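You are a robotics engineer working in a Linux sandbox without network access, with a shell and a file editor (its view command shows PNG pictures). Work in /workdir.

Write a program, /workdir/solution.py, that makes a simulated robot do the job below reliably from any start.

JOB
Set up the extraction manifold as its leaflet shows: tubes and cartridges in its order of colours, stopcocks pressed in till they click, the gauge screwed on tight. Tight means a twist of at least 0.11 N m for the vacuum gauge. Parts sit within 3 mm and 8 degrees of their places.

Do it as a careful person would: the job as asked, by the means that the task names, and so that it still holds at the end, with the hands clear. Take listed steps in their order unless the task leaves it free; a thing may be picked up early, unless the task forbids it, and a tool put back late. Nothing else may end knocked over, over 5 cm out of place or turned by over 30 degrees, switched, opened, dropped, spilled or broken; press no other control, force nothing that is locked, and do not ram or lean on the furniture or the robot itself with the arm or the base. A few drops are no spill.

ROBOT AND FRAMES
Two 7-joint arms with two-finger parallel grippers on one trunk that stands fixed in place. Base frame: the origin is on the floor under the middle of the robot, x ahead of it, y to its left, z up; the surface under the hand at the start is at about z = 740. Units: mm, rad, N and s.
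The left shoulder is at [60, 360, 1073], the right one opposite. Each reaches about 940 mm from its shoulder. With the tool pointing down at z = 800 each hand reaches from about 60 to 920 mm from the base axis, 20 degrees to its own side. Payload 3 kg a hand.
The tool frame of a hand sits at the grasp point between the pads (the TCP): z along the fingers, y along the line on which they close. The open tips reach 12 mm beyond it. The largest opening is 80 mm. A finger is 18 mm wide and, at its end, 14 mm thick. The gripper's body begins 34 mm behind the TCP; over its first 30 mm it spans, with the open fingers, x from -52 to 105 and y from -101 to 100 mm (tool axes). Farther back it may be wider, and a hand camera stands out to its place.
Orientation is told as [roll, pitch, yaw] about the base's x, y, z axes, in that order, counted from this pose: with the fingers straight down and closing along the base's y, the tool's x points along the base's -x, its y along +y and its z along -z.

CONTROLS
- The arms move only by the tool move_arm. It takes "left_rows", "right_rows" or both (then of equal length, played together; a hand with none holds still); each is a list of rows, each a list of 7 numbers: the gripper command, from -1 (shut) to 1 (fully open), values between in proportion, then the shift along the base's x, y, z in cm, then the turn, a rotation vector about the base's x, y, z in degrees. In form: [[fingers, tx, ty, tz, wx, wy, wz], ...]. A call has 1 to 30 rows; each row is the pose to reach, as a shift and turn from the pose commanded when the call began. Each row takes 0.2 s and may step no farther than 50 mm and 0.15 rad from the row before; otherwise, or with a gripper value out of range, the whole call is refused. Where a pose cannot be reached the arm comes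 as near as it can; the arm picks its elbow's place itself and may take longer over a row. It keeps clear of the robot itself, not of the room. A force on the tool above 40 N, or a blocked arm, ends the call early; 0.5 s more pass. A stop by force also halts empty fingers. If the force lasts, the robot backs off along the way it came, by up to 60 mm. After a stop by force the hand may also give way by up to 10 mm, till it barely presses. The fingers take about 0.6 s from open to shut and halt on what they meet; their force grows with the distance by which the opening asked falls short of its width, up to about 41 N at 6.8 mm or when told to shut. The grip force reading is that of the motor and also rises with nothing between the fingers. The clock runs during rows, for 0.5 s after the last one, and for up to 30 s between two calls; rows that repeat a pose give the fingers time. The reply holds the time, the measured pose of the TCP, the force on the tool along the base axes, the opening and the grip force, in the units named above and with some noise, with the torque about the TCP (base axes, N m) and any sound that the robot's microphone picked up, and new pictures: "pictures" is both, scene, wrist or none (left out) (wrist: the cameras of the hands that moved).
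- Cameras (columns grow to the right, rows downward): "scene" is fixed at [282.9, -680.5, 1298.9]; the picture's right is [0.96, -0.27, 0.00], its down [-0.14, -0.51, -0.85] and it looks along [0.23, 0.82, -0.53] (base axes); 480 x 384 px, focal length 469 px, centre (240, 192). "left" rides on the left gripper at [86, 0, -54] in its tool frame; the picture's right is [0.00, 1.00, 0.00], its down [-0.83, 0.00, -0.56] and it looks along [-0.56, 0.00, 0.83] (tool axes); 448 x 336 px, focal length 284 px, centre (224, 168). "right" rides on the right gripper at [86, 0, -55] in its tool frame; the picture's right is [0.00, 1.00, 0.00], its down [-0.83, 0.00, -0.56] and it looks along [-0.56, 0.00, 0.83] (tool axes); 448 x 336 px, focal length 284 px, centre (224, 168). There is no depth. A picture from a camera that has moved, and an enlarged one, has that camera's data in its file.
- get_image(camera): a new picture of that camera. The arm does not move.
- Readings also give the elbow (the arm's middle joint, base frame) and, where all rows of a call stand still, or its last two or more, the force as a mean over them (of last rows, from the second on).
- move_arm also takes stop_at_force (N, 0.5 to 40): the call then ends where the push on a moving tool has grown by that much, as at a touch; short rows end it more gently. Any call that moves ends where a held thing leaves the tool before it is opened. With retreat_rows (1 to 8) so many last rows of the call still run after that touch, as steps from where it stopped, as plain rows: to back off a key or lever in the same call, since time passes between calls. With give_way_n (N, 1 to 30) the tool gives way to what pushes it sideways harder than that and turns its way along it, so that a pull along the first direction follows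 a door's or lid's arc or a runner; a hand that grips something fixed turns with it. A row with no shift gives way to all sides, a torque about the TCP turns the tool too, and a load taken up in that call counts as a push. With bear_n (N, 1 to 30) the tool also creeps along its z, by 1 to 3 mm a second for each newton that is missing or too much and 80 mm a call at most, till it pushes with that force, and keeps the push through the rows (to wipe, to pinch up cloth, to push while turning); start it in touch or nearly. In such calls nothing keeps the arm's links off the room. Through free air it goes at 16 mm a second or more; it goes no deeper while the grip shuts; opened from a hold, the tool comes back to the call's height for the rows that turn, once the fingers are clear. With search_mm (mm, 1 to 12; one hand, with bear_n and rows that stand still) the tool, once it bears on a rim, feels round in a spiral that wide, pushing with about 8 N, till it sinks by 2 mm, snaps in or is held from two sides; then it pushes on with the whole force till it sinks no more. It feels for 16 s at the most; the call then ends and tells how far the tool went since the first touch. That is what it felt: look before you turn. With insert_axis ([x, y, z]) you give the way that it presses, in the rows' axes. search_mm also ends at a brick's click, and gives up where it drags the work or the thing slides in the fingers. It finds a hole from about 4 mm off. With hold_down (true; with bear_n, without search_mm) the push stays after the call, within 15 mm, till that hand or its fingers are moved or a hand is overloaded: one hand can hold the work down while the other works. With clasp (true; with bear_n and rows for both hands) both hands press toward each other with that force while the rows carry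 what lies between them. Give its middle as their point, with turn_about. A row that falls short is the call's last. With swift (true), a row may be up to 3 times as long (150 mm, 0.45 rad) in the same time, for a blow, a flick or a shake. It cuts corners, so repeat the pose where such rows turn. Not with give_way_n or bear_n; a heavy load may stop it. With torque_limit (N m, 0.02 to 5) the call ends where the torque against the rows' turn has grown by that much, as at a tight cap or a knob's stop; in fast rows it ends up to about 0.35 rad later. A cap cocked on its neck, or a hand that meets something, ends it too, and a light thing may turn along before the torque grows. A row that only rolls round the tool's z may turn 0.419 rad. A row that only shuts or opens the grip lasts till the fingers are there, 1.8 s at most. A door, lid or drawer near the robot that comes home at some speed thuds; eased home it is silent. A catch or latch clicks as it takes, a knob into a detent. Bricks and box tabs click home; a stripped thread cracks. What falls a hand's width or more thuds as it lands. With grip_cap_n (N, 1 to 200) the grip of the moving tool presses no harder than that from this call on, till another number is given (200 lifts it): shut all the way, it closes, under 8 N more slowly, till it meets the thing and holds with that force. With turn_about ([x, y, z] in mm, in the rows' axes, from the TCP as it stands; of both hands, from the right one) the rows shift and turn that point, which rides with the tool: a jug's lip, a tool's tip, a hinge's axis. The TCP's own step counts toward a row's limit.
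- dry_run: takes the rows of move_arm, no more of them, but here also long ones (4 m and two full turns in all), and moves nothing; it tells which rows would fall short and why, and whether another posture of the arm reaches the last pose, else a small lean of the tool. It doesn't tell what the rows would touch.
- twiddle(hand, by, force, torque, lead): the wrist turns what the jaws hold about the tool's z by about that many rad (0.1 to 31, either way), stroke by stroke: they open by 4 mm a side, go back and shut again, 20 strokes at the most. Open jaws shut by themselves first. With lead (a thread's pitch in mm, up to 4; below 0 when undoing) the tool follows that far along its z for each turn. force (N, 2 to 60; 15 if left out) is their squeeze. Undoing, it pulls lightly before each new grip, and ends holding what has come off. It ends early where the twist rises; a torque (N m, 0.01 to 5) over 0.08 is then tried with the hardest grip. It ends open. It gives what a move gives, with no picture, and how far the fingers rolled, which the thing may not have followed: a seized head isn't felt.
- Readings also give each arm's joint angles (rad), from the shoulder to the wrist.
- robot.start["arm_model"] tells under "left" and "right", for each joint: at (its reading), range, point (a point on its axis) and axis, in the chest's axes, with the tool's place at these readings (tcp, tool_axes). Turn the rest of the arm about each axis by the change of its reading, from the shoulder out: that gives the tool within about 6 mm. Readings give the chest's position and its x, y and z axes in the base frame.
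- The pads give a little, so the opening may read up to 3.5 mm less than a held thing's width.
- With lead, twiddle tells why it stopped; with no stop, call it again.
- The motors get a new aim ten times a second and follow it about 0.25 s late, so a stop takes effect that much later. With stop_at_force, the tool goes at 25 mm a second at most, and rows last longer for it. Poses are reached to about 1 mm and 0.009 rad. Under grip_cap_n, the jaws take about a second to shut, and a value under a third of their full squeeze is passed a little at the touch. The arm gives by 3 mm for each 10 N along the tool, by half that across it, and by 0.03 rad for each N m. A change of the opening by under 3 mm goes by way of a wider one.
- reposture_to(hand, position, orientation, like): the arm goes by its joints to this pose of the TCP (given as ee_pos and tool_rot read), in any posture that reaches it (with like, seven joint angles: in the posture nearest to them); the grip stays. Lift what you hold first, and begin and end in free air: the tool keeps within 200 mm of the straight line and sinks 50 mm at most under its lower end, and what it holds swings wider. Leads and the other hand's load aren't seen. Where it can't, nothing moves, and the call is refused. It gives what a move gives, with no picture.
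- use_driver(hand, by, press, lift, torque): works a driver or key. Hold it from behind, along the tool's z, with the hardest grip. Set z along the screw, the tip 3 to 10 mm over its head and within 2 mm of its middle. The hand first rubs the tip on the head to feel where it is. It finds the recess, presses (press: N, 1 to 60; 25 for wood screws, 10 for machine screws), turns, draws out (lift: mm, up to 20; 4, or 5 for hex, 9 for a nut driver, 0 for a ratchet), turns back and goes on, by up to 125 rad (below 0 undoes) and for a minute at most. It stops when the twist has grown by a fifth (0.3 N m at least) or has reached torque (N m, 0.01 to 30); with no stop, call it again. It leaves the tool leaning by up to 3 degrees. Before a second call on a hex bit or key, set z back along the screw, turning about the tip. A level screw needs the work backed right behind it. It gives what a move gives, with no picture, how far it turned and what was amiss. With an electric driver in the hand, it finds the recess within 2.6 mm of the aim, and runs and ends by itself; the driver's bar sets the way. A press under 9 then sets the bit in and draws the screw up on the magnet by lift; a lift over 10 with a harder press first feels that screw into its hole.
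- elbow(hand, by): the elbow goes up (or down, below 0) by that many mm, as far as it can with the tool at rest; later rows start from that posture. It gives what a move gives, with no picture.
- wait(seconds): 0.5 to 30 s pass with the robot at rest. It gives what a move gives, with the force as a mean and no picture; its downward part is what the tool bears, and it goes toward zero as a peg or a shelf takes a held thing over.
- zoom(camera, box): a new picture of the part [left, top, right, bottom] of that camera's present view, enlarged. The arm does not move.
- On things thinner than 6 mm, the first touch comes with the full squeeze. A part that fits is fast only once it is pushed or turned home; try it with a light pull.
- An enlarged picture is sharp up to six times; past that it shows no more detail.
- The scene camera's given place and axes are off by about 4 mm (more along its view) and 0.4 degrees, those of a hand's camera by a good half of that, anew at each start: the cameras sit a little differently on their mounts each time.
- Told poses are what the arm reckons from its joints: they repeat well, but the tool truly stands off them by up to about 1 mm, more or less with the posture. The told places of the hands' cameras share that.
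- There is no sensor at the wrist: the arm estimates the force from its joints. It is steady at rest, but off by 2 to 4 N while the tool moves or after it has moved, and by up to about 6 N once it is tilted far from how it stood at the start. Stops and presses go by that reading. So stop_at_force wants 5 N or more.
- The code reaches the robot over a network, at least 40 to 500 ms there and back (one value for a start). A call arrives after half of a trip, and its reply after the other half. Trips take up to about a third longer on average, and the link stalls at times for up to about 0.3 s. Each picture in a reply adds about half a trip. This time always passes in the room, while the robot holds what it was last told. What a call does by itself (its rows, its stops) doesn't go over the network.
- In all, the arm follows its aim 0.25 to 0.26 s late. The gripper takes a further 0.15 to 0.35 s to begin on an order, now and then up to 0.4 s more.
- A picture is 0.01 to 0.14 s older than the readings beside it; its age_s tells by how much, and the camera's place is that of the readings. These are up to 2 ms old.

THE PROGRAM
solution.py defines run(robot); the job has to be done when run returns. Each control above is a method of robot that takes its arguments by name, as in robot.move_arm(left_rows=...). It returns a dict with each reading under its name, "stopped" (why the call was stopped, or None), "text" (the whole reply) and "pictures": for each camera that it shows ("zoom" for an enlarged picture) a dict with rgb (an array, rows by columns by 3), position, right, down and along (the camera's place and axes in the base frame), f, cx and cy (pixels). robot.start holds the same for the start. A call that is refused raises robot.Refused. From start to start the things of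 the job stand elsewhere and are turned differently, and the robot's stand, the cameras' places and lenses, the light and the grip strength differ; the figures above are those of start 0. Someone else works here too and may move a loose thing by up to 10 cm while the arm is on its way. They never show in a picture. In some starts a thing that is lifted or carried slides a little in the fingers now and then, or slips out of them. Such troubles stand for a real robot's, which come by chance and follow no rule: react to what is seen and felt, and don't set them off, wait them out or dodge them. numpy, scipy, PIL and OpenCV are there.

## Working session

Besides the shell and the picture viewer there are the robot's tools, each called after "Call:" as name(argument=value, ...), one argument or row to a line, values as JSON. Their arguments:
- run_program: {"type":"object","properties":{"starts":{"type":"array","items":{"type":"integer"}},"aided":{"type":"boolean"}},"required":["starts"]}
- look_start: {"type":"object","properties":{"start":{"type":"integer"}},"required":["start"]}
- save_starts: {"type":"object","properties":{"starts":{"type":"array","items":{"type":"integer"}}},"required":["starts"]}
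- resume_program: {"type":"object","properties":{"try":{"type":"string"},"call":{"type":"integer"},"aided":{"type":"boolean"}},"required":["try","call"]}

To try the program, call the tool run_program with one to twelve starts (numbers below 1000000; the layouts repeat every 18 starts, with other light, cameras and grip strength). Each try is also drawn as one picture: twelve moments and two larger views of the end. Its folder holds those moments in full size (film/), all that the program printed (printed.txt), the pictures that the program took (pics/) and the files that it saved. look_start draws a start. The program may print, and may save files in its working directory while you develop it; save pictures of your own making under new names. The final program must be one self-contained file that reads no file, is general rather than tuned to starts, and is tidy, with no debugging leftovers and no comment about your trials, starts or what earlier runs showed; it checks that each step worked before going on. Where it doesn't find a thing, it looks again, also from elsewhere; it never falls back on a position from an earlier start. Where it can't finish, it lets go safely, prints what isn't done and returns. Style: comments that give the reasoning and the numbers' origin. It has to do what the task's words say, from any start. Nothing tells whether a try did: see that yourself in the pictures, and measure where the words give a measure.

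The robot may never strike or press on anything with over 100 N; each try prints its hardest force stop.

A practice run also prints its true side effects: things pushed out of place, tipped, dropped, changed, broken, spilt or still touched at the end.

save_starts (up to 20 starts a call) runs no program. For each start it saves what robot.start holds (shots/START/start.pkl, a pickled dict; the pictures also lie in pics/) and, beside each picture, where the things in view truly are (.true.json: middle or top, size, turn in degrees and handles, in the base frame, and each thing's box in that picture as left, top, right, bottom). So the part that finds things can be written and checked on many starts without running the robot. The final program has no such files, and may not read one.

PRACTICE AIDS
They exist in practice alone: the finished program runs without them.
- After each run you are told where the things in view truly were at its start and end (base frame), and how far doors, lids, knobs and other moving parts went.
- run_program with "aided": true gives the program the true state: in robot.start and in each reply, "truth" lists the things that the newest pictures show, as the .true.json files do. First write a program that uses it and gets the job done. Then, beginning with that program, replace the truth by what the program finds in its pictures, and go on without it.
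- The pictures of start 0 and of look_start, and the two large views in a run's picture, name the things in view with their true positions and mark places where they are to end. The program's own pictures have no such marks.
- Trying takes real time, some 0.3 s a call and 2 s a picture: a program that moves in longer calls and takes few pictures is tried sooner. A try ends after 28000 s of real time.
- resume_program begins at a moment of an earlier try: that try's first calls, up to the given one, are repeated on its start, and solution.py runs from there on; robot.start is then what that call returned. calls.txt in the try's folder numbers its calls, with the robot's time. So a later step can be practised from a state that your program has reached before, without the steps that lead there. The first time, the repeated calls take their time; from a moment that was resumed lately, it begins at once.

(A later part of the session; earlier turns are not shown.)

```bash
cd /workdir && cat src/g_eyes.py
```

```text
# --------------------------------------------------------------------------------------------------
# Finding things and measuring them
# --------------------------------------------------------------------------------------------------

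# How far a guess may be off, along and about x, y and z: on known level ground, and on any other.
LEVEL, UNEVEN = (5, 5, 0.3, 0.1, 0.1, 3), (5, 5, 3, 1.5, 1.5, 3)
SEEN = 0.25             # a thing that is there has steps under 0.3 to 0.9 of its edges, bare ground under 0.1
# The yaws at which a larger thing is looked for, and a score between those of true and of false finds.
SEARCHES = {'tank': (range(-30, 31, 5), 0.35), 'lid': (range(0, 180, 5), 0.55),
            'carrier': (range(0, 180, 5), 0.45), 'gauge': ((0,), 0.75)}
# Places to look down on, in the tray's frame. The first two see nearly all of the bench; the others
# see what the tank and the racks hide from those, and the edges.
LOOKOUTS = [(-60, -300, 0), (60, 40, 0), (110, -230, 0), (-170, -90, 0), (-130, 200, 0), (-60, -500, 0), (0, -150, 0)]


def around(points, reach):
    """The corners of level squares round the points."""
    corners = reach * np.array(list(itertools.product((-1, 1), (-1, 1), (0,))))
    return (np.reshape(points, (-1, 1, 3)) + corners).reshape(-1, 3)


class Eyes:
    def __init__(self, bench, mover):
        self.bench, self.mover = bench, mover

    def survey(self):
        """Finds the tray, the tank, the leaflet with its colours, and as many of the parts as can be seen."""
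        bench = self.bench
        for ahead in (520, 640, 420):
            if self.overview(ahead):
                break
        else:
            raise Trouble('the tray with the tank is not to be seen')
        bench.home = bench.berth = bench.tank.T
        self.read_leaflet()
        self.sort_tubes()
        self.look_for(bench.parts)

    def overview(self, ahead):
        """Both cameras look straight down from half a metre over the table, side by side."""
        bench, arms, pictures = self.bench, self.mover.arms, []
        for arm in arms:
            self.mover.go(arm, pose((ahead, 40 + 240 * arm.side, 1260), axes(-Z, Y)) @ inverse(MOUNT), 80)
            pictures.append(arm.picture())
            arm.calibrate([arm.lens, pictures[-1]])
        views = [arm.view(picture) for arm, picture in zip(arms, pictures)]
        guesses = [pose((ahead + 80, 80, TABLE + TRAY_DEPTH), about(Z, yaw)) for yaw in range(-30, 31, 3)]
        score, guess = search(TRAY, guesses, views, (250, 300), 7)[0]
        if score < 0.3:
            return False
        bench.tray.T = fit(TRAY, guess, views, 10, LEVEL)[0]
        for thing in (bench.lid, bench.carrier, bench.gauge):
            self.spot(thing, views, carry(bench.tray.T, (-40, 0, 0)), (300, 450))
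        # The cartridge block and the lid are white, which tells each camera's colour cast.
        whites = carry(bench.tray.T, [(-35 + x, -261 + y, 30) for x in (-12, 0, 12) for y in (-42, 0, 42)])
        if bench.lid.T is not None:
            whites = np.r_[whites, carry(bench.lid.T, [(x, y, LID_TOP) for x in (-30, 30) for y in (-80, -50, 50, 80)])]
        for arm, view in zip(arms, views):
            if view.shows(whites).any():
                arm.white = np.median(sample(view.rgb, view.pixels(whites[view.shows(whites)])), 0)
        bench.tank.T = bench.tray.T
        return self.measure(bench.tank, [arm.view(picture) for arm, picture in zip(arms, pictures)])

    def read_leaflet(self):
        bench = self.bench
        for aside in (0, -90, 90):
            # It leans behind the tray, and is looked at nearly square on.
            arm = self.mover.vantage(carry(bench.tray.T, (215, aside, 105)), 460, unit((0.75, 0, -0.65)))
            view = arm.look()
            guesses = [bench.tray.T @ pose((190, 0, -TRAY_DEPTH), about(Z, yaw)) for yaw in range(-20, 21, 2)]
            score, guess = search(LEAFLET, guesses, [view], (110, 300), 5)[0]
            if score < 0.3:
                continue
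            bench.leaflet.T = fit(LEAFLET, guess, [view], 8, LEVEL)[0]
            drawn, paper = [carry(bench.leaflet.T, tube) for tube in DRAWN_TUBES], carry(bench.leaflet.T, BARE_PAPER)
            view = arm.look(around([*drawn[0], *drawn[-1], *paper], 30))
            bench.order = colour_order([view.at(tube) - np.median(view.at(paper), 0) for tube in drawn])
            if bench.order:
                return
        raise Trouble("the leaflet's colours cannot be read")

    def sort_tubes(self):
        """Tells the tubes in their rack apart by their labels, seen from above and in front."""
        bench = self.bench
        feet = carry(bench.tray.T, RACK_PLACES)
        for back in (120, 220, 170):
            view = self.mover.vantage(feet.mean(0) - back * X, 400).look()
            labels = [foot + 8 * unit((view.eye - foot) * (1, 1, 0)) + np.arange(60, 92, 4)[:, None] * Z for foot in feet]
            order = colour_order([view.at(label) for label in labels])
            if order:
                for tube in bench.tubes:
                    tube.T = pose(feet[order.index(tube.colour)], bench.tray.T[:3, :3])
                return
        raise Trouble('the four tubes are not in their rack')

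    def look_for(self, things):
        """Looks round until the place of each is known: first where one was last, then everywhere."""
        points = [thing.last for thing in things if thing.T is None and thing.last is not None]
        for point in (*points, *carry(self.bench.tray.T, LOOKOUTS)):
            if any(thing.T is None for thing in things):
                for glimpse in self.scan(point, 400):
                    if any(thing.T is None for thing in things) and self.vacant(glimpse):
                        self.scan(glimpse, 280)

    def find(self, *things):
        self.look_for(things)
        for thing in things:
            if thing.T is None:
                raise Trouble(f'the {thing.name} is nowhere to be seen')

    def vacant(self, point):
        return all(solid.distance(point) > 6 for part in self.bench.parts for solid in part.solids())

    def scan(self, place, distance):
        """Looks down on a place for every part that is not known. Returns where some show only in part."""
        bench, glimpses = self.bench, []
        arm = self.mover.vantage(np.r_[place[:2], bench.ground(place)], distance)
        view = arm.look()
        for thing in (bench.tank, bench.lid, bench.carrier, bench.gauge):
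            if thing.T is None and not thing.placed:
                self.spot(thing, [view], view.point(view.centre, TABLE + TRAY_DEPTH), 250)
        # Stopcocks come last: by then the ends of the cartridges, which are beige too, are accounted for.
        for alike in (*([part] for part in bench.cartridges + bench.tubes), bench.stopcocks):
            missing = [part for part in alike if part.T is None and not part.placed]
            reach = 55 if alike[0].colour else 30
            for point in self.suspects(missing[0], view) if missing else ():
                if not view.shows(around(point, reach / 2)).all():
                    glimpses.append(point)
                elif missing and self.vacant(point) and self.locate(missing[0], arm.look(around(point, reach)), point):
                    missing.pop(0)
        return glimpses

    def spot(self, thing, views, middle, span):
        """Searches wide pictures for one of the larger things."""
        yaws, least = SEARCHES[thing.kind]
        guesses = [pose(middle, self.bench.tray.T[:3, :3] @ about(Z, yaw)) for yaw in yaws]
        score, guess = search(thing.shape, guesses, views, span, 5)[0]
        if score > least:
            guess[2, 3] = self.bench.ground(guess[:3, 3])
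            thing.T = guess
            if not self.measure(thing, views):
                thing.T = None

    def suspects(self, part, view):
        """The places in a wide picture that have the part's colour and, roughly, its outline."""
        bench = self.bench
        for floor in (TABLE + 4, bench.ground(bench.lid.middle)) if bench.lid.placed else (TABLE + 4,):
            points = spots(view, part.colour or part.kind, floor + 8, bench.room([part]).solids)
            within = np.abs(carry(inverse(bench.tray.T), points) - (-30, -50, 0)) < (330, 560, np.inf)
            for point in points[within.all(1) & (np.abs(bench.ground(points) - floor) < 8)][:12]:
                if search(part.shape, bench.lying_poses(part, point), [view], 16, 2.7)[0][0] > 0.2:
                    yield point

    def settle(self, part, guess, view):
        """The best fit of a lying part from a rough guess, and its share. On the tray's rim it may lie tipped."""
        bench, screens, fits = self.bench, self.bench.room([part]).solids, []
        # It goes along the line of sight to the height at which it would rest there.
        found = carry(guess, part.core)
        middle = view.point(view.pixels(found), carry(bench.resting(part, guess), part.core)[2])
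        guess = bench.resting(part, shifted(guess, middle - found))
        level, basis = bench.level(around(carry(guess, part.skin), 4)), axes(Z, guess[:3, 2])
        spread = (4, 4, 0.5, 5, 1, 6) if level else (4, 4, 1.5, 20, 5, 6)
        for tip in (0,) if level else (0, -8, 8, -16, 16):
            T = nudged(guess, np.r_[0, 0, 0, tip * basis[:, 1]], middle)
            for reach in (6, 3):
                T, share = fit(part.shape, T, [view], reach, spread, basis, screens, part.core)
            fits.append((T, share - abs(tip) / 1000))
        return max(fits, key=lambda hit: hit[1])

    def locate(self, part, view, point):
        """Fits a lying part near this point, whichever way it lies. Returns whether it is there.

        Its middle looks the same from both ends, so the best find is set against itself turned round.
        """
        guess = search(part.shape, self.bench.lying_poses(part, point), [view], 18, 2)[0][1]
        first = self.settle(part, guess, view)
        second = self.settle(part, first[0] @ pose(2 * part.core, about(X, 180)), view)
        T, share = max(first, second, key=lambda hit: hit[1])
        if share > SEEN + 0.05:
            part.T = T
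        return share > SEEN + 0.05

    def measure(self, thing, views):
        """Fits a thing anew, within some 8 mm of where it was. Returns whether it is there."""
        bench = self.bench
        if not thing.upright:
            return self.locate(thing, views[0], thing.middle)
        turns = {'stopcock': range(-12, 13, 6), 'tank': range(-6, 7, 3), 'lid': range(-6, 7, 3),
                 'carrier': range(-6, 7, 3)}.get(thing.kind, (0,))
        guesses = [thing.T @ pose(R=about(Z, turn)) for turn in turns]
        sunk = thing.placed and thing.kind in ('carrier', 'tube')           # those show through the glass
        # Its height is known, unless it reaches onto the tray's rim or has yet to be shown to sit right down.
        level = thing.kind != 'cartridge' and (thing.placed or bench.level(thing.points(3)))
        T, share = fit(thing.shape, search(thing.shape, guesses, views, 8, 2)[0][1], views, 4, LEVEL if level else UNEVEN,
                       screens=bench.room([thing, bench.tank] if sunk else [thing]).solids)
        if share > SEEN:
            thing.T = T
        return share > SEEN

    def confirm(self, thing, arm):
        """Measures a thing from where this arm is. Returns whether it is there."""
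        return self.measure(thing, [arm.look(thing.points(12 if thing.upright else 22))])

    def inspect(self, thing, arm=None):
        """Measures a thing from where this arm is, and failing that, from two other places."""
        if arm and self.confirm(thing, arm):
            return
        ways = (0, 0, -1), (0.4, 0, -0.9)
        if thing.slender and thing.upright:         # only from the side does it show that it stands
            ways = (0.8, 0, -0.6), (0, 0, -1) if thing.kind == 'tube' else (0.6, 0.35, -0.7)
        for way in ways:
            if self.confirm(thing, self.mover.vantage(thing.middle, 200 if thing.slender else 320, unit(way))):
                return
        thing.lose()
        raise Trouble(f'the {thing.name} is not where it should be')

    def measure_grip(self, arm, socket=None):
        """Fits the held thing in the hand, where it lies square between the pads but may have slid.

        The stopcock that it is to go into is fitted in the same picture, so that the errors of arm
        and camera drop out of the way from one to the other. Returns whether the held thing was made out.
        """
        thing, fits = arm.load, []
        view = arm.look(np.concatenate([part.points(6) for part in (thing, socket) if part]))
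        basis = axes(thing.T[:3, 2], np.cross(arm.tool[:3, 1], thing.T[:3, 2]))
        for reach, slide, swing in ((2, 1.5, 3), (7, 4, 8)):
            spread = (slide, 0.4, slide, 0.7, swing, 15 if thing.kind == 'stopcock' else 0.7)
            fits.append(fit(thing.shape, thing.T, [view], reach, spread, basis, (), carry(inverse(arm.grip), 3.35 * Z), 4))
        # The far-reaching fit may be drawn to edges behind the thing, so it counts only if it is clearly better.
        T, share = fits[fits[1][1] > fits[0][1] + 0.06]
        if share > SEEN:
            thing.T, arm.grip = T, inverse(arm.tool) @ T
        if socket:          # the picture tells least about how far away it is
            T, found = fit(socket.shape, socket.T, [view], 3, (0.8, 2, 1, 0.1, 0.1, 3), axes(Z, view.camera[:3, 2]),
                           self.bench.room([socket, self.bench.lid]).solids, rounds=4)
            socket.T = T if found > SEEN else socket.T
        return share > SEEN
```

```bash
cd /workdir && cat src/h_hands.py
```

```text
# --------------------------------------------------------------------------------------------------
# Single acts: picking a thing up, putting it into its place, laying it elsewhere
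# --------------------------------------------------------------------------------------------------

# Where a thing is tried until it goes in, in mm ahead and aside of its aim as the camera sees it. The
# narrowest sockets take a tip that is 1.5 mm off, so tries that lie 2.1 mm apart leave nothing out.
PROBES = [0 * X, 0 * X] + [2.1 * about(Z, turn) @ X for turn in (0, 180, 60, 240, 120, 300)] + [
    3.7 * about(Z, turn) @ X for turn in (0, 180, 30, 210, 150, 330, 90, 270)]


class Seat:
    """The poses in which a thing may be put, and the stopcock that they are on, if any. `entry` tells how
    far over them the thing can first meet a rim, and `end` to where it is lowered: under them, if it is to bear."""

    def __init__(self, poses_, entry, end=-3.0, force=8.0, socket=None):
        self.poses, self.entry, self.end, self.force = np.reshape(poses_, (-1, 4, 4)), entry, end, force
        self.socket = socket
        self.sunk = entry > 100         # in the tank, which the relief takes for solid
        # It is in when it has gone half way or, where it is not to bear, as far as it was meant to.
        self.leeway = 12 if self.sunk else end + 1.5 if end > 0 else entry / 2


class Plan:
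    def __init__(self, cost=np.inf, arm=None, grasp=None, place=None):
        self.cost, self.arm, self.grasp, self.place = cost, arm, grasp, place


def way_out(thing, grip):
    """How the opened hand leaves a thing before it rises, in the tool frame.

    A cartridge's flange is wider than the opened pads, so they first back off it sideways.
    """
    axis = grip[:3, 2]
    return -26 * unit(Z - axis * axis[2]) * (thing.kind == 'cartridge')


class Hands:
    def __init__(self, bench, mover, eyes):
        self.bench, self.mover, self.eyes = bench, mover, eyes
        self.seed = 0                   # of the random grasps; a new one after each trouble

    def plan(self, thing, grasps, seat=None, arm=None, room=None):
        """The best arm, grasp and pose on the seat. If an arm is given, it is over the thing already."""
        room, best = room or self.bench.room([thing]), Plan()
        grasps = roomy(room, grasps)
        for start, hand in itertools.product(range(0, 80 if seat else len(grasps), 80), [arm] if arm else self.mover.arms):
            lot = grasps[start:start + 80]
            if not len(lot) or lot.costs[0] > best.cost - (1 if start else 0):
                break
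            costs = lot.costs + strain(hand, lot.tools, room)
            if arm:
                costs += [arm.off(pose(arm.tool[:3, 3], tool[:3, :3])) / 30 for tool in lot.tools]
            for k in np.argsort(costs)[:30]:
                if costs[k] > best.cost - 0.2 or costs[k] == np.inf:
                    break
                extra, place = self.best_place(hand, thing, lot[k:k + 1], seat, room) if seat else (0, None)
                if costs[k] + extra < best.cost:
                    best = Plan(costs[k] + extra, hand, lot[k:k + 1], place)
        return best

    def best_place(self, arm, thing, grasp, seat, room):
        """The cost of the easiest of the seat's poses for a thing so held, and that pose."""
        grip, tips = grasp.grips[0], finger_skin(grasp.shut[0] + 6)
        tools, out = seat.poses @ inverse(grip), way_out(thing, grip)
        free = room.relief(4).rise(tools, np.r_[HAND, HAND + out]) < 0
        if not seat.sunk:
            free &= room.relief(1.5).rise(tools, np.r_[tips, tips + out / 2, tips + out]) < 0
        if not free.any():
            return np.inf, None
        costs = strain(arm, tools[free], room)
        if out.any():
            costs = np.maximum(costs, strain(arm, tools[free] @ pose(out), room))
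        if not seat.sunk:
            costs += 2 * (room.relief(5).rise(tools[free], np.r_[tips, tips + out]) > 0)
        return costs.min(), seat.poses[free][costs.argmin()]

    def pick(self, thing, offer, seat=None, squeeze=200, lift=45):
        """Picks a thing up by one of the grasps that `offer` gives. Returns the arm and the pose on the seat."""
        plan = self.plan(thing, offer(), seat)
        if not plan.arm:
            raise Trouble(f'no hand has room to take the {thing.name}')
        arm = plan.arm
        self.mover.travel(arm, shifted(plan.grasp.tools[0], (60 if thing.slender else 90) * Z), plan.grasp.widths[0])
        # Someone may have moved it while the hand was on its way.
        self.eyes.inspect(thing, arm)
        plan = self.plan(thing, offer(), seat, arm)
        if not plan.arm:
            raise Trouble(f'the {arm.name} hand has no room to take the {thing.name}')
        tool = plan.grasp.tools[0]
        self.mover.travel(arm, shifted(tool, 40 * Z), plan.grasp.widths[0])
        arm.move(shifted(tool, 24 * Z), step=9) or arm.move(tool, step=4, stop_at_force=9)
        if arm.tool[2, 3] > tool[2, 3] + 2.5:           # a touch nearer than that is only the ground
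            arm.move(shifted(arm.tool, 45 * Z), step=15)
            self.eyes.inspect(thing)
            raise Trouble(f'the fingers met something on their way down to the {thing.name}')
        arm.move(arm.tool if arm.reply['stopped'] else tool, opening=0, hold=3, grip_cap_n=squeeze)
        if arm.gap < plan.grasp.shut[0] - 5:            # the pads give by up to 3.5 mm
            arm.move(arm.tool, shifted(arm.tool, 45 * Z), step=15, opening=plan.grasp.shut[0] + 4)
            self.eyes.inspect(thing)
            raise Trouble(f'the fingers missed the {thing.name}')
        if arm.gap < plan.grasp.shut[0] + 3:            # the pads have squared and centred it
            arm.grip = shifted(plan.grasp.grips[0], carry(inverse(arm.tool), tool[:3, 3]) * (1, 0, 1))
        else:
            arm.grip = inverse(arm.tool) @ thing.T
        arm.load, arm.source = thing, arm.tool @ arm.grip
        if arm.move(shifted(arm.tool, lift * Z), step=12):
            raise Trouble(f'the {thing.name} did not come up')
        return arm, plan.place

    def lower(self, arm, place, force, step):
        """Lowers the held thing toward a pose until it bears with that force."""
        return arm.move(place @ inverse(arm.grip), step=step, stop_at_force=force)

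    def insert(self, arm, place, seat):
        """Brings the held thing to its pose on the seat, feeling about for the way in where it meets a rim."""
        thing, height = arm.load, seat.entry + 3
        if not self.eyes.measure_grip(arm):
            raise Trouble(f'the {thing.name} does not sit square in the fingers')
        self.mover.travel(arm, shifted(place, (seat.entry + 12) * Z) @ inverse(arm.grip))
        facing = axes(Z, (arm.tool @ arm.mount)[:3, 2])
        for aside in PROBES:
            self.eyes.measure_grip(arm, seat.socket)        # it may slide on the way, or from being pressed on a rim
            if seat.socket:
                place = pose(carry(seat.socket.T, 25 * Z), place[:3, :3])
            aim = shifted(place, facing @ aside)
            arm.move(shifted(aim, height * Z) @ inverse(arm.grip), step=8, hold=1)
            self.lower(arm, shifted(aim, seat.end * Z), seat.force, 3.5 if seat.sunk else 1.5)
            short = (thing.T - place)[2, 3]
            if short < seat.leeway:
                return
            height = max(short, min(seat.entry, short + 5)) + 4
            arm.move(shifted(arm.tool, (height - short) * Z))
        raise Trouble(f'the {thing.name} does not go in')

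    def let_go(self, arm, rise=60, back_off=False):
        """Opens by 3 mm a side and leaves the thing where it is."""
        thing, arm.load = arm.load, None
        arm.move(arm.tool, opening=max(arm.gap, thing.slender * 15) + 7, hold=2)
        away = arm.tool @ pose(way_out(thing, arm.grip) * back_off)
        arm.move(away, shifted(away, 20 * Z), step=10)
        arm.move(shifted(away, rise * Z))

    def put(self, arm, place, seat, rise=60):
        """Inserts the held thing, lets go of it, and looks whether it has stayed."""
        thing = arm.load
        self.insert(arm, place, seat)
        self.let_go(arm, rise, True)
        self.check(thing, place, arm)

    def check(self, thing, place, arm=None):
        """Looks whether a thing is at its place. One that stands in a narrow socket can be nowhere near it but there."""
        thing.T, thing.placed = place, True
        for looker in (arm, None):
            self.eyes.inspect(thing, looker)
            if thing.kind in ('stopcock', 'cartridge') or np.linalg.norm((thing.T - place)[:3, 3]) < 3.5:
                return
        thing.placed = False
        raise Trouble(f'the {thing.name} is off its place')

    def set_down(self, arm, place):
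        self.mover.travel(arm, shifted(place, 16 * Z) @ inverse(arm.grip))
        self.lower(arm, place, 8, 3)
        self.let_go(arm)

    def press(self, top):
        """Presses down on a point with the ends of the fingers, at 12 N."""
        arm, tool = self.mover.handiest(spun(pose(top + 16 * Z, DOWN), 30), self.bench.room())
        self.mover.travel(arm, shifted(tool, 10 * Z), 4)
        arm.move(shifted(tool, -14 * Z), step=2, stop_at_force=12)
        arm.move(shifted(tool, 30 * Z), step=15)

    def handling(self, part, to_stand=False):
        """The grasps on a loose part as it lies or stands now."""
        if part.kind == 'lid':
            return top_grasps(part, 35.5 * Z, 14, (0, 180), LEANS)
        if part.kind == 'gauge':
            return top_grasps(part, 33 * Z, 40, range(0, 360, 15), LEANS)
        if not part.upright:
            grasps = side_grasps(part, to_stand, self.seed)
            if to_stand and part.kind == 'stopcock' and not self.bench.level(part.points(2)):
                grasps.costs = grasps.costs + 4         # on the rim its height is too uncertain for so short a hold
            return grasps
        if part.kind == 'tube':
            return top_grasps(part, 99 * Z, 16, (90, 270), LEANS[:5])
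        return top_grasps(part, 24 * Z, 14, (90, 270), LEANS[:3])          # a stopcock, clear of its handle

    def clear_spot(self, arm, seat):
        """Where to lay the held part, and turned how, for a hand to take it from there to the seat with ease."""
        bench, part, hands = self.bench, arm.load, self.mover.arms
        room = bench.room([part], finished=True)
        grasps = self.handling(part, True)
        grasp = grasps[[grasps.costs.argmin()]]
        now, later = inverse(arm.grip), inverse(grasp.grips[0])
        onward = np.minimum([self.best_place(hand, part, grasp, seat, bench.room([part]))[0] for hand in hands], 20)
        # The tray, and the table for 180 mm on either side of it; the nearest places first.
        grid = np.stack(np.meshgrid(np.arange(-160, 81, 20), np.arange(-540, 521, 20), [0]), -1).reshape(-1, 3)
        places = carry(bench.tray.T, grid)
        places[:, 2] = bench.ground(places)
        places = places[np.argsort(np.linalg.norm(places - part.middle, axis=1))]
        held = np.r_[part.skin, carry(now, finger_skin(arm.gap + 8))]
        lowest = carry(part.T, held)[:, 2].min()
        for space, most in ((60, 3), (35, 8)):          # from all other things, and the strain that will do
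            free = places[Relief([solid.grown(space) for solid in room.solids], 0).under(places) == 0]
            for lot in np.split(free, range(60, len(free), 60)):
                steps = [np.r_[(place - part.middle)[:2], place[2] + 1 - lowest, 0, 0, yaw]
                         for place in lot for yaw in range(0, 360, 30)]
                drops = np.reshape([nudged(part.T, step, part.middle) for step in steps], (-1, 4, 4))
                drops = drops[room.relief(15, 0).rise(drops, held) < 0]
                # The ground must be level under it, and for as far as it may roll.
                drops = drops[bench.level(riding(drops, part.skin[::9])[..., None, :]
                                          + space / 4 * np.array([X, Y, -X, -Y]), (1, 2))]
                for tool in (now, later):
                    drops = drops[room.relief(15, 2).rise(drops @ tool, HAND) < 0]
                taking = [strain(hand, drops @ later, room) + cost for hand, cost in zip(hands, onward - onward.min())]
                costs = strain(arm, drops @ now, room) + np.min(taking, 0)
                if (costs < most).any():
                    return drops[(costs + np.linalg.norm(drops[:, :3, 3] - part.middle, axis=1) / 150).argmin()]
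        raise Trouble(f'there is no clear spot for the {part.name}')

    def shift(self, part, seat=None):
        """Lays a part down elsewhere, and finds how it lies there. A port stands in for a seat not yet known."""
        goal = {'gauge': (0, -143, 76), 'lid': (0, 0, TANK_TOP)}.get(part.kind, (0, PLACES[0], 170))
        arm, _ = self.pick(part, lambda: self.handling(part))
        self.set_down(arm, self.clear_spot(arm, seat or Seat(spun(self.bench.home @ pose(goal), 30), 0)))
        point = part.middle
        if part.slender:            # it has rolled or swung as the pads let go
            arm = self.mover.vantage(point, 220)
            if not self.eyes.locate(part, arm.look(around(point, 60)), point):
                part.lose()
                raise Trouble(f'the {part.name} did not stay where it was laid')

    def drag(self, tank, place):
        """Draws the tank along the tray by the long wall that leads.

        The pads cannot hold its 18 N level, so it is lifted no more than takes the weight off its feet:
        by 9 mm, of which the arm's sag takes 6. Rows count from the pose that was commanded, so under
        that load all of the move has to be one call.
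        """
        self.eyes.find(tank)
        wall = WALL if (place - tank.T)[:3, 3] @ tank.T[:3, 0] > 0 else -WALL
        arm, _ = self.pick(tank, lambda: top_grasps(tank, (wall, 0, 118), 8, (90, 270), LEANS[:5]),
                           Seat(place, TANK_TOP), lift=0)
        path = [shifted(T, height * Z) for T, height in ((tank.T, 5), (tank.T, 9), (place, 9), (place, 4), (place, 0))]
        arm.move(*(T @ inverse(arm.grip) for T in path), step=max(apart(tank.T, place) / 16, 6))
        self.let_go(arm)
        tank.T = pose((*tank.T[:2, 3], place[2, 3]), place[:3, :3])
        self.eyes.inspect(tank)
        if apart(tank.T, place) > 20:
            raise Trouble('the tank did not follow the hand')

    def put_back(self, arm):
        """Returns the held thing to where it was taken; one that stood in a hole must find that again."""
        thing = arm.load
        if thing.slender and angle(arm.source[:3, 2], Z) < 25 and self.eyes.measure_grip(arm):
            self.insert(arm, arm.source, Seat(arm.source, *{'tube': (30, 1), 'stopcock': (7.8, 3)}[thing.kind]))
            self.let_go(arm)
        else:
            self.set_down(arm, shifted(arm.source, Z))

    def recover(self):
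        """After a trouble the hands come up, and are emptied."""
        self.seed += 1
        for arm in self.mover.arms:
            if arm not in self.mover.parked:
                if not arm.load and arm.opening == 0:
                    arm.move(arm.tool, opening=arm.gap + 7, hold=2)
                arm.move(shifted(arm.tool, 40 * Z), step=15)
                if arm.load:
                    self.put_back(arm)
```

```bash
cd /workdir && cat src/i_job.py devlog.py
```

```text
# --------------------------------------------------------------------------------------------------
# The job, in the leaflet's order
# --------------------------------------------------------------------------------------------------

TRIES = 5               # of each step
# Costs of plans. A plain grasp with room to spare costs 2; one with only 1.5 mm beside the fingers, 5 more.
EASY, SHIFTING = 6.0, 4.0


class Job:
    def __init__(self, robot):
        self.robot, self.bench = robot, Bench()
        self.mover = Mover(robot, self.bench)
        self.eyes = Eyes(self.bench, self.mover)
        self.hands = Hands(self.bench, self.mover, self.eyes)
        self.tight = False

    def attempt(self, step, *arguments):
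        for again in range(TRIES):
            try:
                if again:
                    self.hands.recover()
                return step(*arguments)
            except Exception as trouble:            # a refused call or a failed fit is a trouble like any other
                print(f'Trouble: {trouble}.')
        raise Trouble(f'it went wrong {TRIES} times over')

    def do(self):
        """Goes through the leaflet's steps, and once more through those that the last look finds undone."""
        bench = self.bench
        self.eyes.survey()
        self.attempt(self.sink_carrier)
        for colour, y in zip(bench.order, PLACES):
            self.attempt(self.stand_tube, next(tube for tube in bench.tubes if tube.colour == colour), y)
        self.clear_round_tank()
        self.attempt(self.close_lid)
        # The inner ports come first, while the hand can still get at them past the outer ones.
        inner_first = sorted(zip(bench.order, PLACES), key=lambda pair: abs(pair[1]))
        for _ in range(2):
            for colour, y in inner_first:
                if not self.stopcock_at(y):
                    self.attempt(self.press_stopcock, y)
            for colour, y in inner_first:
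                cartridge = next(part for part in bench.cartridges if part.colour == colour)
                if not cartridge.placed:
                    self.attempt(self.plug_cartridge, cartridge, y)
            self.attempt(self.click_again)
            if not bench.gauge.placed:
                self.attempt(self.set_gauge)
                self.attempt(self.tighten_gauge)
            self.review()
            if not self.undone():
                break

    def sink_carrier(self):
        """It is held by its 14 mm post, and stands 11 mm up in the tank."""
        carrier, tank = self.bench.carrier, self.bench.tank
        self.eyes.find(carrier)
        self.eyes.inspect(tank)
        seat = Seat(spun(tank.T @ pose(11 * Z), 180), TANK_TOP - 11)
        arm, place = self.hands.pick(carrier, lambda: top_grasps(carrier, 108 * Z, 14, (90, 270), LEANS), seat)
        self.hands.put(arm, place, seat, 110)

    def stand_tube(self, tube, y):
        """Only when they close across the tank do the fingers pass its rim. They let go 3 mm short."""
        carrier, hands = self.bench.carrier, self.hands
        self.eyes.find(tube)
        if not tube.upright:
            self.rack_tube(tube, BLOCK_PLACES)
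        y *= np.sign(carrier.T[:3, 1] @ self.bench.tank.T[:3, 1])
        seat = Seat(spun(carrier.T @ pose((0, y, 3.6)), 180), TANK_TOP - 14.6, 3)
        if hands.plan(tube, hands.handling(tube), seat).cost > EASY:
            self.rack_tube(tube, BLOCK_PLACES[:1])
        hands.put(*hands.pick(tube, lambda: hands.handling(tube), seat, 20), seat)

    def rack_tube(self, tube, holes):
        """Stands a tube in the empty block: one that has fallen, or one that the other hand must take over."""
        tray = self.bench.tray.T
        seat = Seat([spun(tray @ pose(hole), 15) for hole in holes], 30, force=10)
        self.hands.put(*self.fetch([tube], seat), seat)
        tube.T, tube.placed = pose(tube.T[:3, 3], tray[:3, :3]), False

    def shift_cost(self, part, room=None):
        return self.hands.plan(part, self.hands.handling(part), room=room).cost

    def access(self, part, room):
        """The cost of getting at a lying part in this room, at once or by shifting it first."""
        direct = self.hands.plan(part, self.hands.handling(part, True), room=room).cost
        return direct if direct < EASY else min(direct, self.shift_cost(part, room) + SHIFTING)

    def hemmed_in(self):
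        """The parts that the built-up manifold would make hard to get at. The hand is at ease 150 mm from it."""
        bench = self.bench
        bare = [bench.tank, bench.lid, *bench.mounted(), *bench.scattered()]
        later, bare, parts = bench.room(bare, True), bench.room(bare), []
        for part in bench.scattered():
            if from_tank(bench.home, part.middle) < 150:
                cost = self.access(part, later)
                parts += [part] * bool(cost > EASY + 2 and cost > self.access(part, bare) + 2)
        return parts

    def clear_round_tank(self):
        """Shifts those parts now, while the tank can still be gripped by its wall and drawn away from them."""
        bench = self.bench
        self.eyes.look_for(bench.parts)
        try:
            for _ in bench.scattered():
                parts = self.hemmed_in()
                if not parts:
                    break
                self.attempt(self.free, min(parts, key=self.shift_cost))
        finally:
            if bench.tank.T is not None and apart(bench.tank.T, bench.home) > 12:
                self.hands.recover()
                self.attempt(self.move_tank, bench.home)

    def make_room(self, part):
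        """Moves the tank as far from a part as the hand needs: on the tray, and clear of racks and leaflet."""
        bench, tank = self.bench, self.bench.tank
        places = np.array([bench.home @ pose((x, y, 0)) for x in range(-140, 61, 10) for y in range(-60, 231, 10)])
        bare = bench.room([tank, *bench.parts])
        tools = [places @ pose((-WALL, 0, 118), about(Z, yaw) @ DOWN) for yaw in (90, 270)]
        costs = np.min([strain(arm, tool, bare) for arm in self.mover.arms for tool in tools], 0)
        costs += np.linalg.norm((places - tank.T)[:, :3, 3], axis=1) / 30
        for other, where in self.in_way(places).items():
            costs[where] += self.shift_cost(other) if other in (bench.lid, *bench.scattered()) else np.inf
        distances = np.array([from_tank(place, part.middle) for place in places])
        best, least = None, self.shift_cost(part, Room(bare.solids + tank.solids(), bare.floors))
        for distance in (70, 100, 130, 170):
            k = np.where(distances > distance, costs, np.inf).argmin()
            if distances[k] > distance and costs[k] < np.inf:
                room = Room(bare.solids + [solid.at(places[k]) for solid in tank.bulk], bare.floors)
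                cost = self.shift_cost(part, room) + costs[k] / 5
                best, least = (places[k], cost) if cost < least else (best, least)
        if best is not None:
            self.move_tank(best)

    def in_way(self, places):
        """The loose parts that are in the tank's way to any of these places, and to which of them."""
        tank = self.bench.tank
        hits = {part: swept(tank.solids(), (places - tank.T)[:, :3, 3], carry(part.T, part.skin))
                for part in self.bench.parts if part.T is not None and not part.placed}
        return {part: where for part, where in hits.items() if where.any()}

    def move_tank(self, place):
        """Moves the tank with all that is in it, after clearing its way."""
        bench, tank = self.bench, self.bench.tank
        bench.berth = place
        for part in sorted(self.in_way(place[None]), key=self.shift_cost):
            self.hands.shift(part)
        bench.berth = bench.home
        riders = {part: inverse(tank.T) @ part.T for part in bench.mounted()}
        for part in riders:
            part.T = None
        self.attempt(self.hands.drag, tank, place)
        for part, T in riders.items():
            part.T = tank.T @ T

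    def free(self, part, seat=None):
        """Shifts a part to a clear spot, and before it what keeps the hand from it: other parts, or the tank."""
        bench = self.bench
        self.eyes.find(part)
        movable = not bench.lid.placed
        for _ in range(4):
            cost = self.shift_cost(part)
            if cost < EASY:
                break
            near = {other: self.shift_cost(other) for other in bench.scattered()
                    if other is not part and np.linalg.norm(other.middle - part.middle) < 130}
            near = {other: effort for other, effort in near.items() if effort < 2 * EASY}
            if near and self.shift_cost(part, bench.room([part, *near])) + 2 < cost:
                self.hands.shift(min(near, key=lambda other: near[other] + np.linalg.norm(other.middle - part.middle) / 50
                                     + min(self.shift_cost(part, bench.room([part, other])), 30)))
            elif movable and self.shift_cost(part, bench.room([part, *near, bench.tank, *bench.mounted()])) + 2 < cost:
                self.make_room(part)
                movable = False
            else:
                break
        self.hands.shift(part, seat)

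    def fetch(self, parts, seat):
        """Picks up the handiest of these lying parts so that it can be stood on the seat."""
        hands = self.hands
        costs = [hands.plan(part, hands.handling(part, True), seat).cost for part in parts]
        part = parts[int(np.argmin(costs))]
        if min(costs) > EASY + 2:
            shifts = [self.shift_cost(part) for part in parts]
            if min(costs) == np.inf or min(costs) > min(shifts) + SHIFTING:
                part = parts[int(np.argmin(shifts))]
                self.free(part, seat)
        return hands.pick(part, lambda: hands.handling(part, True), seat)

    def close_lid(self):
        lid, tank = self.bench.lid, self.bench.tank
        self.eyes.find(lid)
        seat = Seat(spun(tank.T @ pose((TANK_TOP - PLUG) * Z), 180), PLUG, force=10)
        arm, place = self.hands.pick(lid, lambda: self.hands.handling(lid), seat)
        self.hands.insert(arm, place, seat)
        self.hands.let_go(arm)
        self.hands.check(lid, place)

    def port(self, y):
        """Where a stopcock sits at this y of the tank, with its handle to the front as the leaflet shows."""
        lid, front = self.bench.lid.T, self.bench.tank.T[:3, 0]
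        return lid @ pose(R=about(Z, 0 if lid[:3, 0] @ front > 0 else 180)) @ pose((0, y, LID_TOP), about(Z, 180))

    def stopcock_at(self, y):
        return next((part for part in self.bench.stopcocks
                     if part.placed and np.linalg.norm((part.T - self.port(y))[:3, 3]) < 10), None)

    def unclicked(self):
        """How many of the stopcocks in the lid have, by ear, not clicked in or come loose again."""
        return sum(part.placed for part in self.bench.stopcocks) - sum(arm.clicks for arm in self.mover.arms)

    def press_stopcock(self, y):
        """Stands a stopcock loosely in an outer port, takes it anew from above, and presses it home.

        Once it has clicked it no longer turns, and the way it lay decides where its handle points in
        the first grasp. Let go 4 mm short, it drops into the port without a click.
        """
        bench, hands = self.bench, self.hands
        loose = [part for part in bench.stopcocks if not part.placed]
        self.eyes.look_for(loose)
        loose = [part for part in loose if part.T is not None]
        if not loose:
            raise Trouble('no loose stopcock is to be seen')
        stopcock = next((part for part in loose if part.upright), None)
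        if not stopcock:
            outer = [self.port(end) for end in ((y,) if abs(y) == PLACES[0] else (PLACES[0], PLACES[-1]))]
            seat = Seat([spun(port, 15) for port in outer], 8.8, 4, 13)
            arm, place = self.fetch(loose, seat)
            stopcock = arm.load
            hands.insert(arm, place, seat)
            hands.let_go(arm)
            stopcock.T = shifted(place, Z)
        seat = Seat(self.port(y), 8.8, force=13)
        arm, place = hands.pick(stopcock, lambda: hands.handling(stopcock), seat)
        clicks = arm.clicks
        hands.insert(arm, place, seat)
        if arm.clicks == clicks:
            hands.lower(arm, shifted(stopcock.T, -6 * Z), 20, 1.5)
        hands.let_go(arm)
        hands.check(stopcock, place, arm)
        if self.unclicked() > 0:
            hands.press(carry(stopcock.T, 25 * Z))

    def plug_cartridge(self, cartridge, y):
        """Its tip goes 10 mm into the stopcock, till its shoulder bears."""
        self.eyes.find(cartridge)
        stopcock = self.stopcock_at(y)
        seat = Seat(spun(stopcock.T @ pose(25 * Z), 15), 9.8, force=14, socket=stopcock)
        self.hands.put(*self.fetch([cartridge], seat), seat)

    def click_again(self):
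        """A push from the side can pop a stopcock out of its catch; one on its cartridge clicks it back in."""
        for cartridge in self.bench.cartridges:
            if self.unclicked() > 0:
                self.hands.press(carry(cartridge.T, 66 * Z))

    def gauge_tool(self, yaw):
        """The tool over the gauge, its camera away from the tank, turned from there by this yaw."""
        return self.bench.gauge.T @ pose(34 * Z) @ pose(R=self.bench.gauge.T[:3, :3].T @ self.bench.tank.T[:3, :3]
                                                        @ about(Z, 90 + yaw) @ DOWN)

    def set_gauge(self):
        """Its neck drops 6 mm over the valve's stud before the thread takes."""
        gauge = self.bench.gauge
        self.eyes.find(gauge)
        seat = Seat(spun(self.bench.tank.T @ pose((0, -143, 76)), 15), 6)
        arm, place = self.fetch([gauge], seat)
        self.hands.put(arm, place, seat)

    def tighten_gauge(self):
        """Turns it 40 degrees at a time, which is all that the hand can swing beside the tank.

        The thread is 4 turns long. The pads slip at 0.3 N m, so 0.2 leaves a margin on either side.
        """
        gauge, room = self.bench.gauge, self.bench.room([self.bench.gauge])
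        ends = np.array([self.gauge_tool(20), self.gauge_tool(-20)])
        arm = min(self.mover.arms, key=lambda hand: strain(hand, ends, room).sum())
        self.mover.travel(arm, shifted(ends[0], 50 * Z), 50)
        if arm.move(ends[0], step=5, stop_at_force=10):
            raise Trouble('the fingers met something on their way down to the gauge')
        stops = 0
        for stroke in range(60):
            arm.move(shifted(ends[0], -min(stroke / 9, 4) * Z), opening=48)
            arm.note(self.robot.twiddle(hand=arm.name, by=0.7, force=15, torque=0.2, lead=1))
            stops = stops + 1 if 'rose to the torque' in (arm.reply['stopped'] or '') else 0
            if stops == 2:          # a second stroke confirms that it was the gauge that resisted
                break
        arm.move(shifted(arm.tool, 60 * Z), step=15, opening=50)
        self.tight = stops == 2
        if not self.tight:
            raise Trouble('the gauge does not come tight')

    def review(self):
        """Looks at the manifold from the front, for parts that later work has knocked off or raised."""
        bench = self.bench
        arm = self.mover.vantage(carry(bench.tank.T, 180 * Z), 280, unit((0.85, 0, -0.5)))
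        for part in (*bench.stopcocks, *bench.cartridges):
            try:
                self.eyes.inspect(part, arm)
            except Trouble as trouble:
                print(f'Trouble: {trouble}.')
        for part in bench.cartridges:
            if part.placed and part.T[2, 3] > self.port(0)[2, 3] + 25 + 2.5:
                self.hands.press(carry(part.T, 66 * Z))

    def undone(self):
        return ([part.name for part in self.bench.parts if not part.placed]
                + ['clicking every stopcock in'] * (self.unclicked() > 0) + ['tightening the gauge'] * (not self.tight))

    def withdraw(self):
        for arm in self.mover.arms:
            try:
                if arm.load:
                    self.hands.set_down(arm, shifted(arm.source, Z))
                self.mover.park(arm)
            except (Trouble, self.robot.Refused) as trouble:
                print(f'Trouble: {trouble}.')


def run(robot):
    job = Job(robot)
    try:
        job.do()
    except Exception as trouble:
        print(f'Stopping: {trouble}.')
    job.withdraw()
    print(f'Not done: {", ".join(job.undone())}.' if job.undone() else 'The manifold is set up.')


# ---- development only ----
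import pickle as _pickle, time as _time, base64 as _b64, traceback as _tb
np.set_printoptions(suppress=True, precision=2, linewidth=220)
class D: done=(); calls=0; last=0; t=0; truth=[]; pics=0; state=None; skip=(); t0=_time.process_time(); out=None; bench=None
def log(*a):
    if D.out is None: D.out=open('log.txt','w')
    print(f'[{D.calls} {D.t:.0f}s]',*a,file=D.out,flush=True)
def keep(name, *things): _pickle.dump(things, open(name + '.pkl', 'wb'))
def vdump(v): return dict(rgb=v.rgb, f=v.f, cx=v.centre[0], cy=v.centre[1], camera=v.camera, clear=v.clear)
def extra(r): return [l[:150] for l in r['text'].split('\n') if l and not l.startswith(('left', 'right', 'chest', 'time', 'picture', 'zoom'))]
def say(a, what=''):
    log(f"{what} {a.name} p{a.tool[:3,3].round(1)} z{a.tool[:3,2].round(2)} F{a.reply[a.name+'_contact_force']} gap {a.gap} gf {a.reply[a.name+'_grasp_force']}")
class Spy:
    def __init__(s,r): s.r=r; s.start=r.start; s.Refused=r.Refused
    def __getattr__(s,n):
        def f(*a,**k):
            r=getattr(s.r,n)(*a,**k); D.calls+=1
            if n!='zoom': D.last=D.calls
            if n in('zoom','get_image'): D.pics+=1
            D.t=r.get('time',D.t); D.truth=r.get('truth') or D.truth
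            if n not in('zoom','get_image') and extra(r): log('     !',n,extra(r))
            return r
        return f
_C={'stopcock':(5,0,8),'cartridge':(0,0,28),'tank':(0,-29,66),'lid':(0,0,21.5),'carrier':(0,0,56),'gauge':(0,0,16),'tube':(0,0,50)}
def vs(thing,T=None):
    T=thing.T if T is None else T
    if T is None: return 'None'
    c=carry(T,_C[thing.kind]); key={'tube':'collection'}.get(thing.kind,thing.kind); L=[t for t in D.truth if key in t['name']]
    s=f'at {c.round(0)} tilt {angle(T[:3,2],Z):.0f}'
    if L:
        t=min(L,key=lambda t:np.linalg.norm(t['centre']-c)); s+=f" ERR {(c-t['centre']).round(1)} ttilt {t['tilt']}"
        if thing.kind in('tank','lid','carrier'): s+=f" dyaw {wrapped(heading(T[:3,1])-t['yaw'],180):.1f}"
    return s
def wrap(cls,name):
    def deco(g):
        f=getattr(cls,name); setattr(cls,name,lambda self,*a,**k:g(f,self,*a,**k))
    return deco
_fit=fit; _shares=[]
def fit(*a,**k):
    T,q=_fit(*a,**k); _shares.append(round(q,2)); return T,q
def _views(tag,thing,views,T0):
    keep(f'v{D.calls:04d}_{tag}',thing.kind,thing.colour,T0,thing.T,[vdump(v) for v in views],[(a.white,a.tool,a.grip) for a in D.arms],[(s.T,s.half,s.round) for s in D.bench.room([thing]).solids])
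@wrap(Eyes,'measure')
def _(f,self,thing,views):
    T0=thing.T; _shares.clear()
    if not thing.upright: return f(self,thing,views)
    r=f(self,thing,views); _views('measure',thing,views,T0)
    log(f'  measure {thing.name} {_shares} moved {(thing.T-T0)[:3,3].round(1)} {np.degrees(rotvec(thing.T[:3,:3]@T0[:3,:3].T)).round(0)}',vs(thing)); return r
@wrap(Eyes,'locate')
def _(f,self,thing,view,point):
    _shares.clear(); r=f(self,thing,view,point); _views('locate',thing,[view],pose(point)); log(f'  locate {thing.name} {_shares[1::2]} {r} p {point.round(0)}',vs(thing)); return r
@wrap(Eyes,'measure_grip')
def _(f,self,arm,socket=None):
    th=arm.load; T0=th.T; S0=socket and socket.T; _shares.clear(); look=arm.look; V=[]
    arm.look=lambda *a:(V.append(look(*a)),V[-1])[1]
    r=f(self,arm,socket); del arm.look; _views('grip',th,V,T0); R=arm.tool[:3,:3].T
    log(f'  grip {th.name} {_shares} slid {(R@(carry(th.T,th.core)-carry(T0,th.core))).round(1)} {np.degrees(R@rotvec(th.T[:3,:3]@T0[:3,:3].T)).round(0)}',vs(th),f'socket {(socket.T-S0)[:3,3].round(1)} '+vs(socket) if socket else '')
    return r
@wrap(Hands,'plan')
def _(f,self,thing,grasps,seat=None,arm=None,room=None):
    p=f(self,thing,grasps,seat,arm,room)
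    if arm and p.arm: g=p.grasp; log(f'  grasp {thing.name} {arm.name} cost {p.cost:.1f} toolz {g.tools[0][:3,2].round(2)} w {g.widths[0]:.0f} axis {g.grips[0][:3,2].round(2)} at {g.grips[0][:3,3].round(1)}')
    return p
@wrap(Hands,'pick')
def _(f,self,thing,*a,**k):
    log('PICK',thing.name); r=f(self,thing,*a,**k); say(r[0],'  holds'); return r
@wrap(Hands,'lower')
def _(f,self,arm,place,force,step):
    th=arm.load; r=f(self,arm,place,force,step); say(arm,f'  lower {th.name} off {(th.T-place)[:3,3].round(1)}'); return r
@wrap(Hands,'shift')
def _(f,self,part,*a):
    log('SHIFT',part.name); return f(self,part,*a)
@wrap(Arm,'swing')
def _(f,self,*a):
    log('  swing',self.name); return f(self,*a)
_print=print
def print(*a,**k):
    if 'file' not in k and str(a[0]).startswith(('Trouble','Stopping')):
        s=_tb.format_exc().strip(); log('TROUBLE',s.split('\n')[-1] if 'Trouble' in s.split('\n')[-1] else s)
    _print(*a,**k)
@wrap(Hands,'let_go')
def _(f,self,arm,*a):
    if arm.load.kind=='tank': say(arm,'  dragged')
    return f(self,arm,*a)
def _things(b): return [b.tray,b.leaflet,b.tank,*b.parts]
@wrap(Job,'attempt')
def _(f,self,step,*a):
    b=self.bench; name=step.__name__; key=(name,)+tuple(getattr(x,'colour',x) for x in a if not isinstance(x,(dict,list,np.ndarray)))
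    if name in D.skip or key in D.done: return None
    if name not in('move_tank','drag'):
        keep(f'state{D.last:04d}',dict(things=[(t.T,t.last,t.placed) for t in _things(b)],order=b.order,home=b.home,seed=self.hands.seed,done=self.done,
            arms=[(x.mount,x.white,x.opening,x in self.mover.parked,x.clicks) for x in self.mover.arms],calls=D.last))
    log('STEP',*key,*[x[:3,3].round() for x in a if isinstance(x,np.ndarray) and x.ndim==2],f'state{D.last} cpu {_time.process_time()-D.t0:.0f} pics {D.pics}')
    f(self,step,*a)
    if name in('sink_carrier','stand_tube','close_lid'): self.done[key]=None
@wrap(Job,'clear_round_tank')
def _(f,self):
    if not self.bench.lid.placed and 'cleared' not in self.done: f(self); self.done['cleared']=None
@wrap(Job,'do')
def _(f,self):
    try: f(self)
    except Exception: log(_tb.format_exc()); raise
@wrap(Hands,'press')
def _(f,self,top):
    log('PRESS',top.round()); return f(self,top)
@wrap(Job,'review')
def _(f,self):
    log('REVIEW'); return f(self)
@wrap(Job,'__init__')
def _(f,self,robot):
    if D.state:
        r=robot.get_image(camera='left'); robot.start=dict(robot.start,pictures={'left':r['pictures']['left'],'right':robot.get_image(camera='right')['pictures']['right']})
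    f(self,robot); self.done={}; D.bench=self.bench; D.arms=self.mover.arms
    if D.state:
        s=_pickle.loads(_b64.b64decode(D.state))[0]; b=self.bench
        for t,x in zip(_things(b),s['things']): t.T,t.last,t.placed=x
        b.order,b.home,self.hands.seed,self.done=s['order'],s['home'],s['seed'],s['done']; b.berth=b.home; D.calls+=s['calls']; D.done=set(self.done)
        for a,x in zip(self.mover.arms,s['arms']):
            a.mount,a.white,a.opening=x[:3]; a.clicks=x[4]
            if x[3]: self.mover.parked.add(a)
        self.eyes.survey=lambda:None
_run=run
def run(robot):
    try: _run(Spy(robot))
    except Exception: log(_tb.format_exc()); print(_tb.format_exc()[-700:])
    print(f'robot {D.t:.0f}s cpu {_time.process_time()-D.t0:.0f}s calls {D.calls} pics {D.pics}')
```

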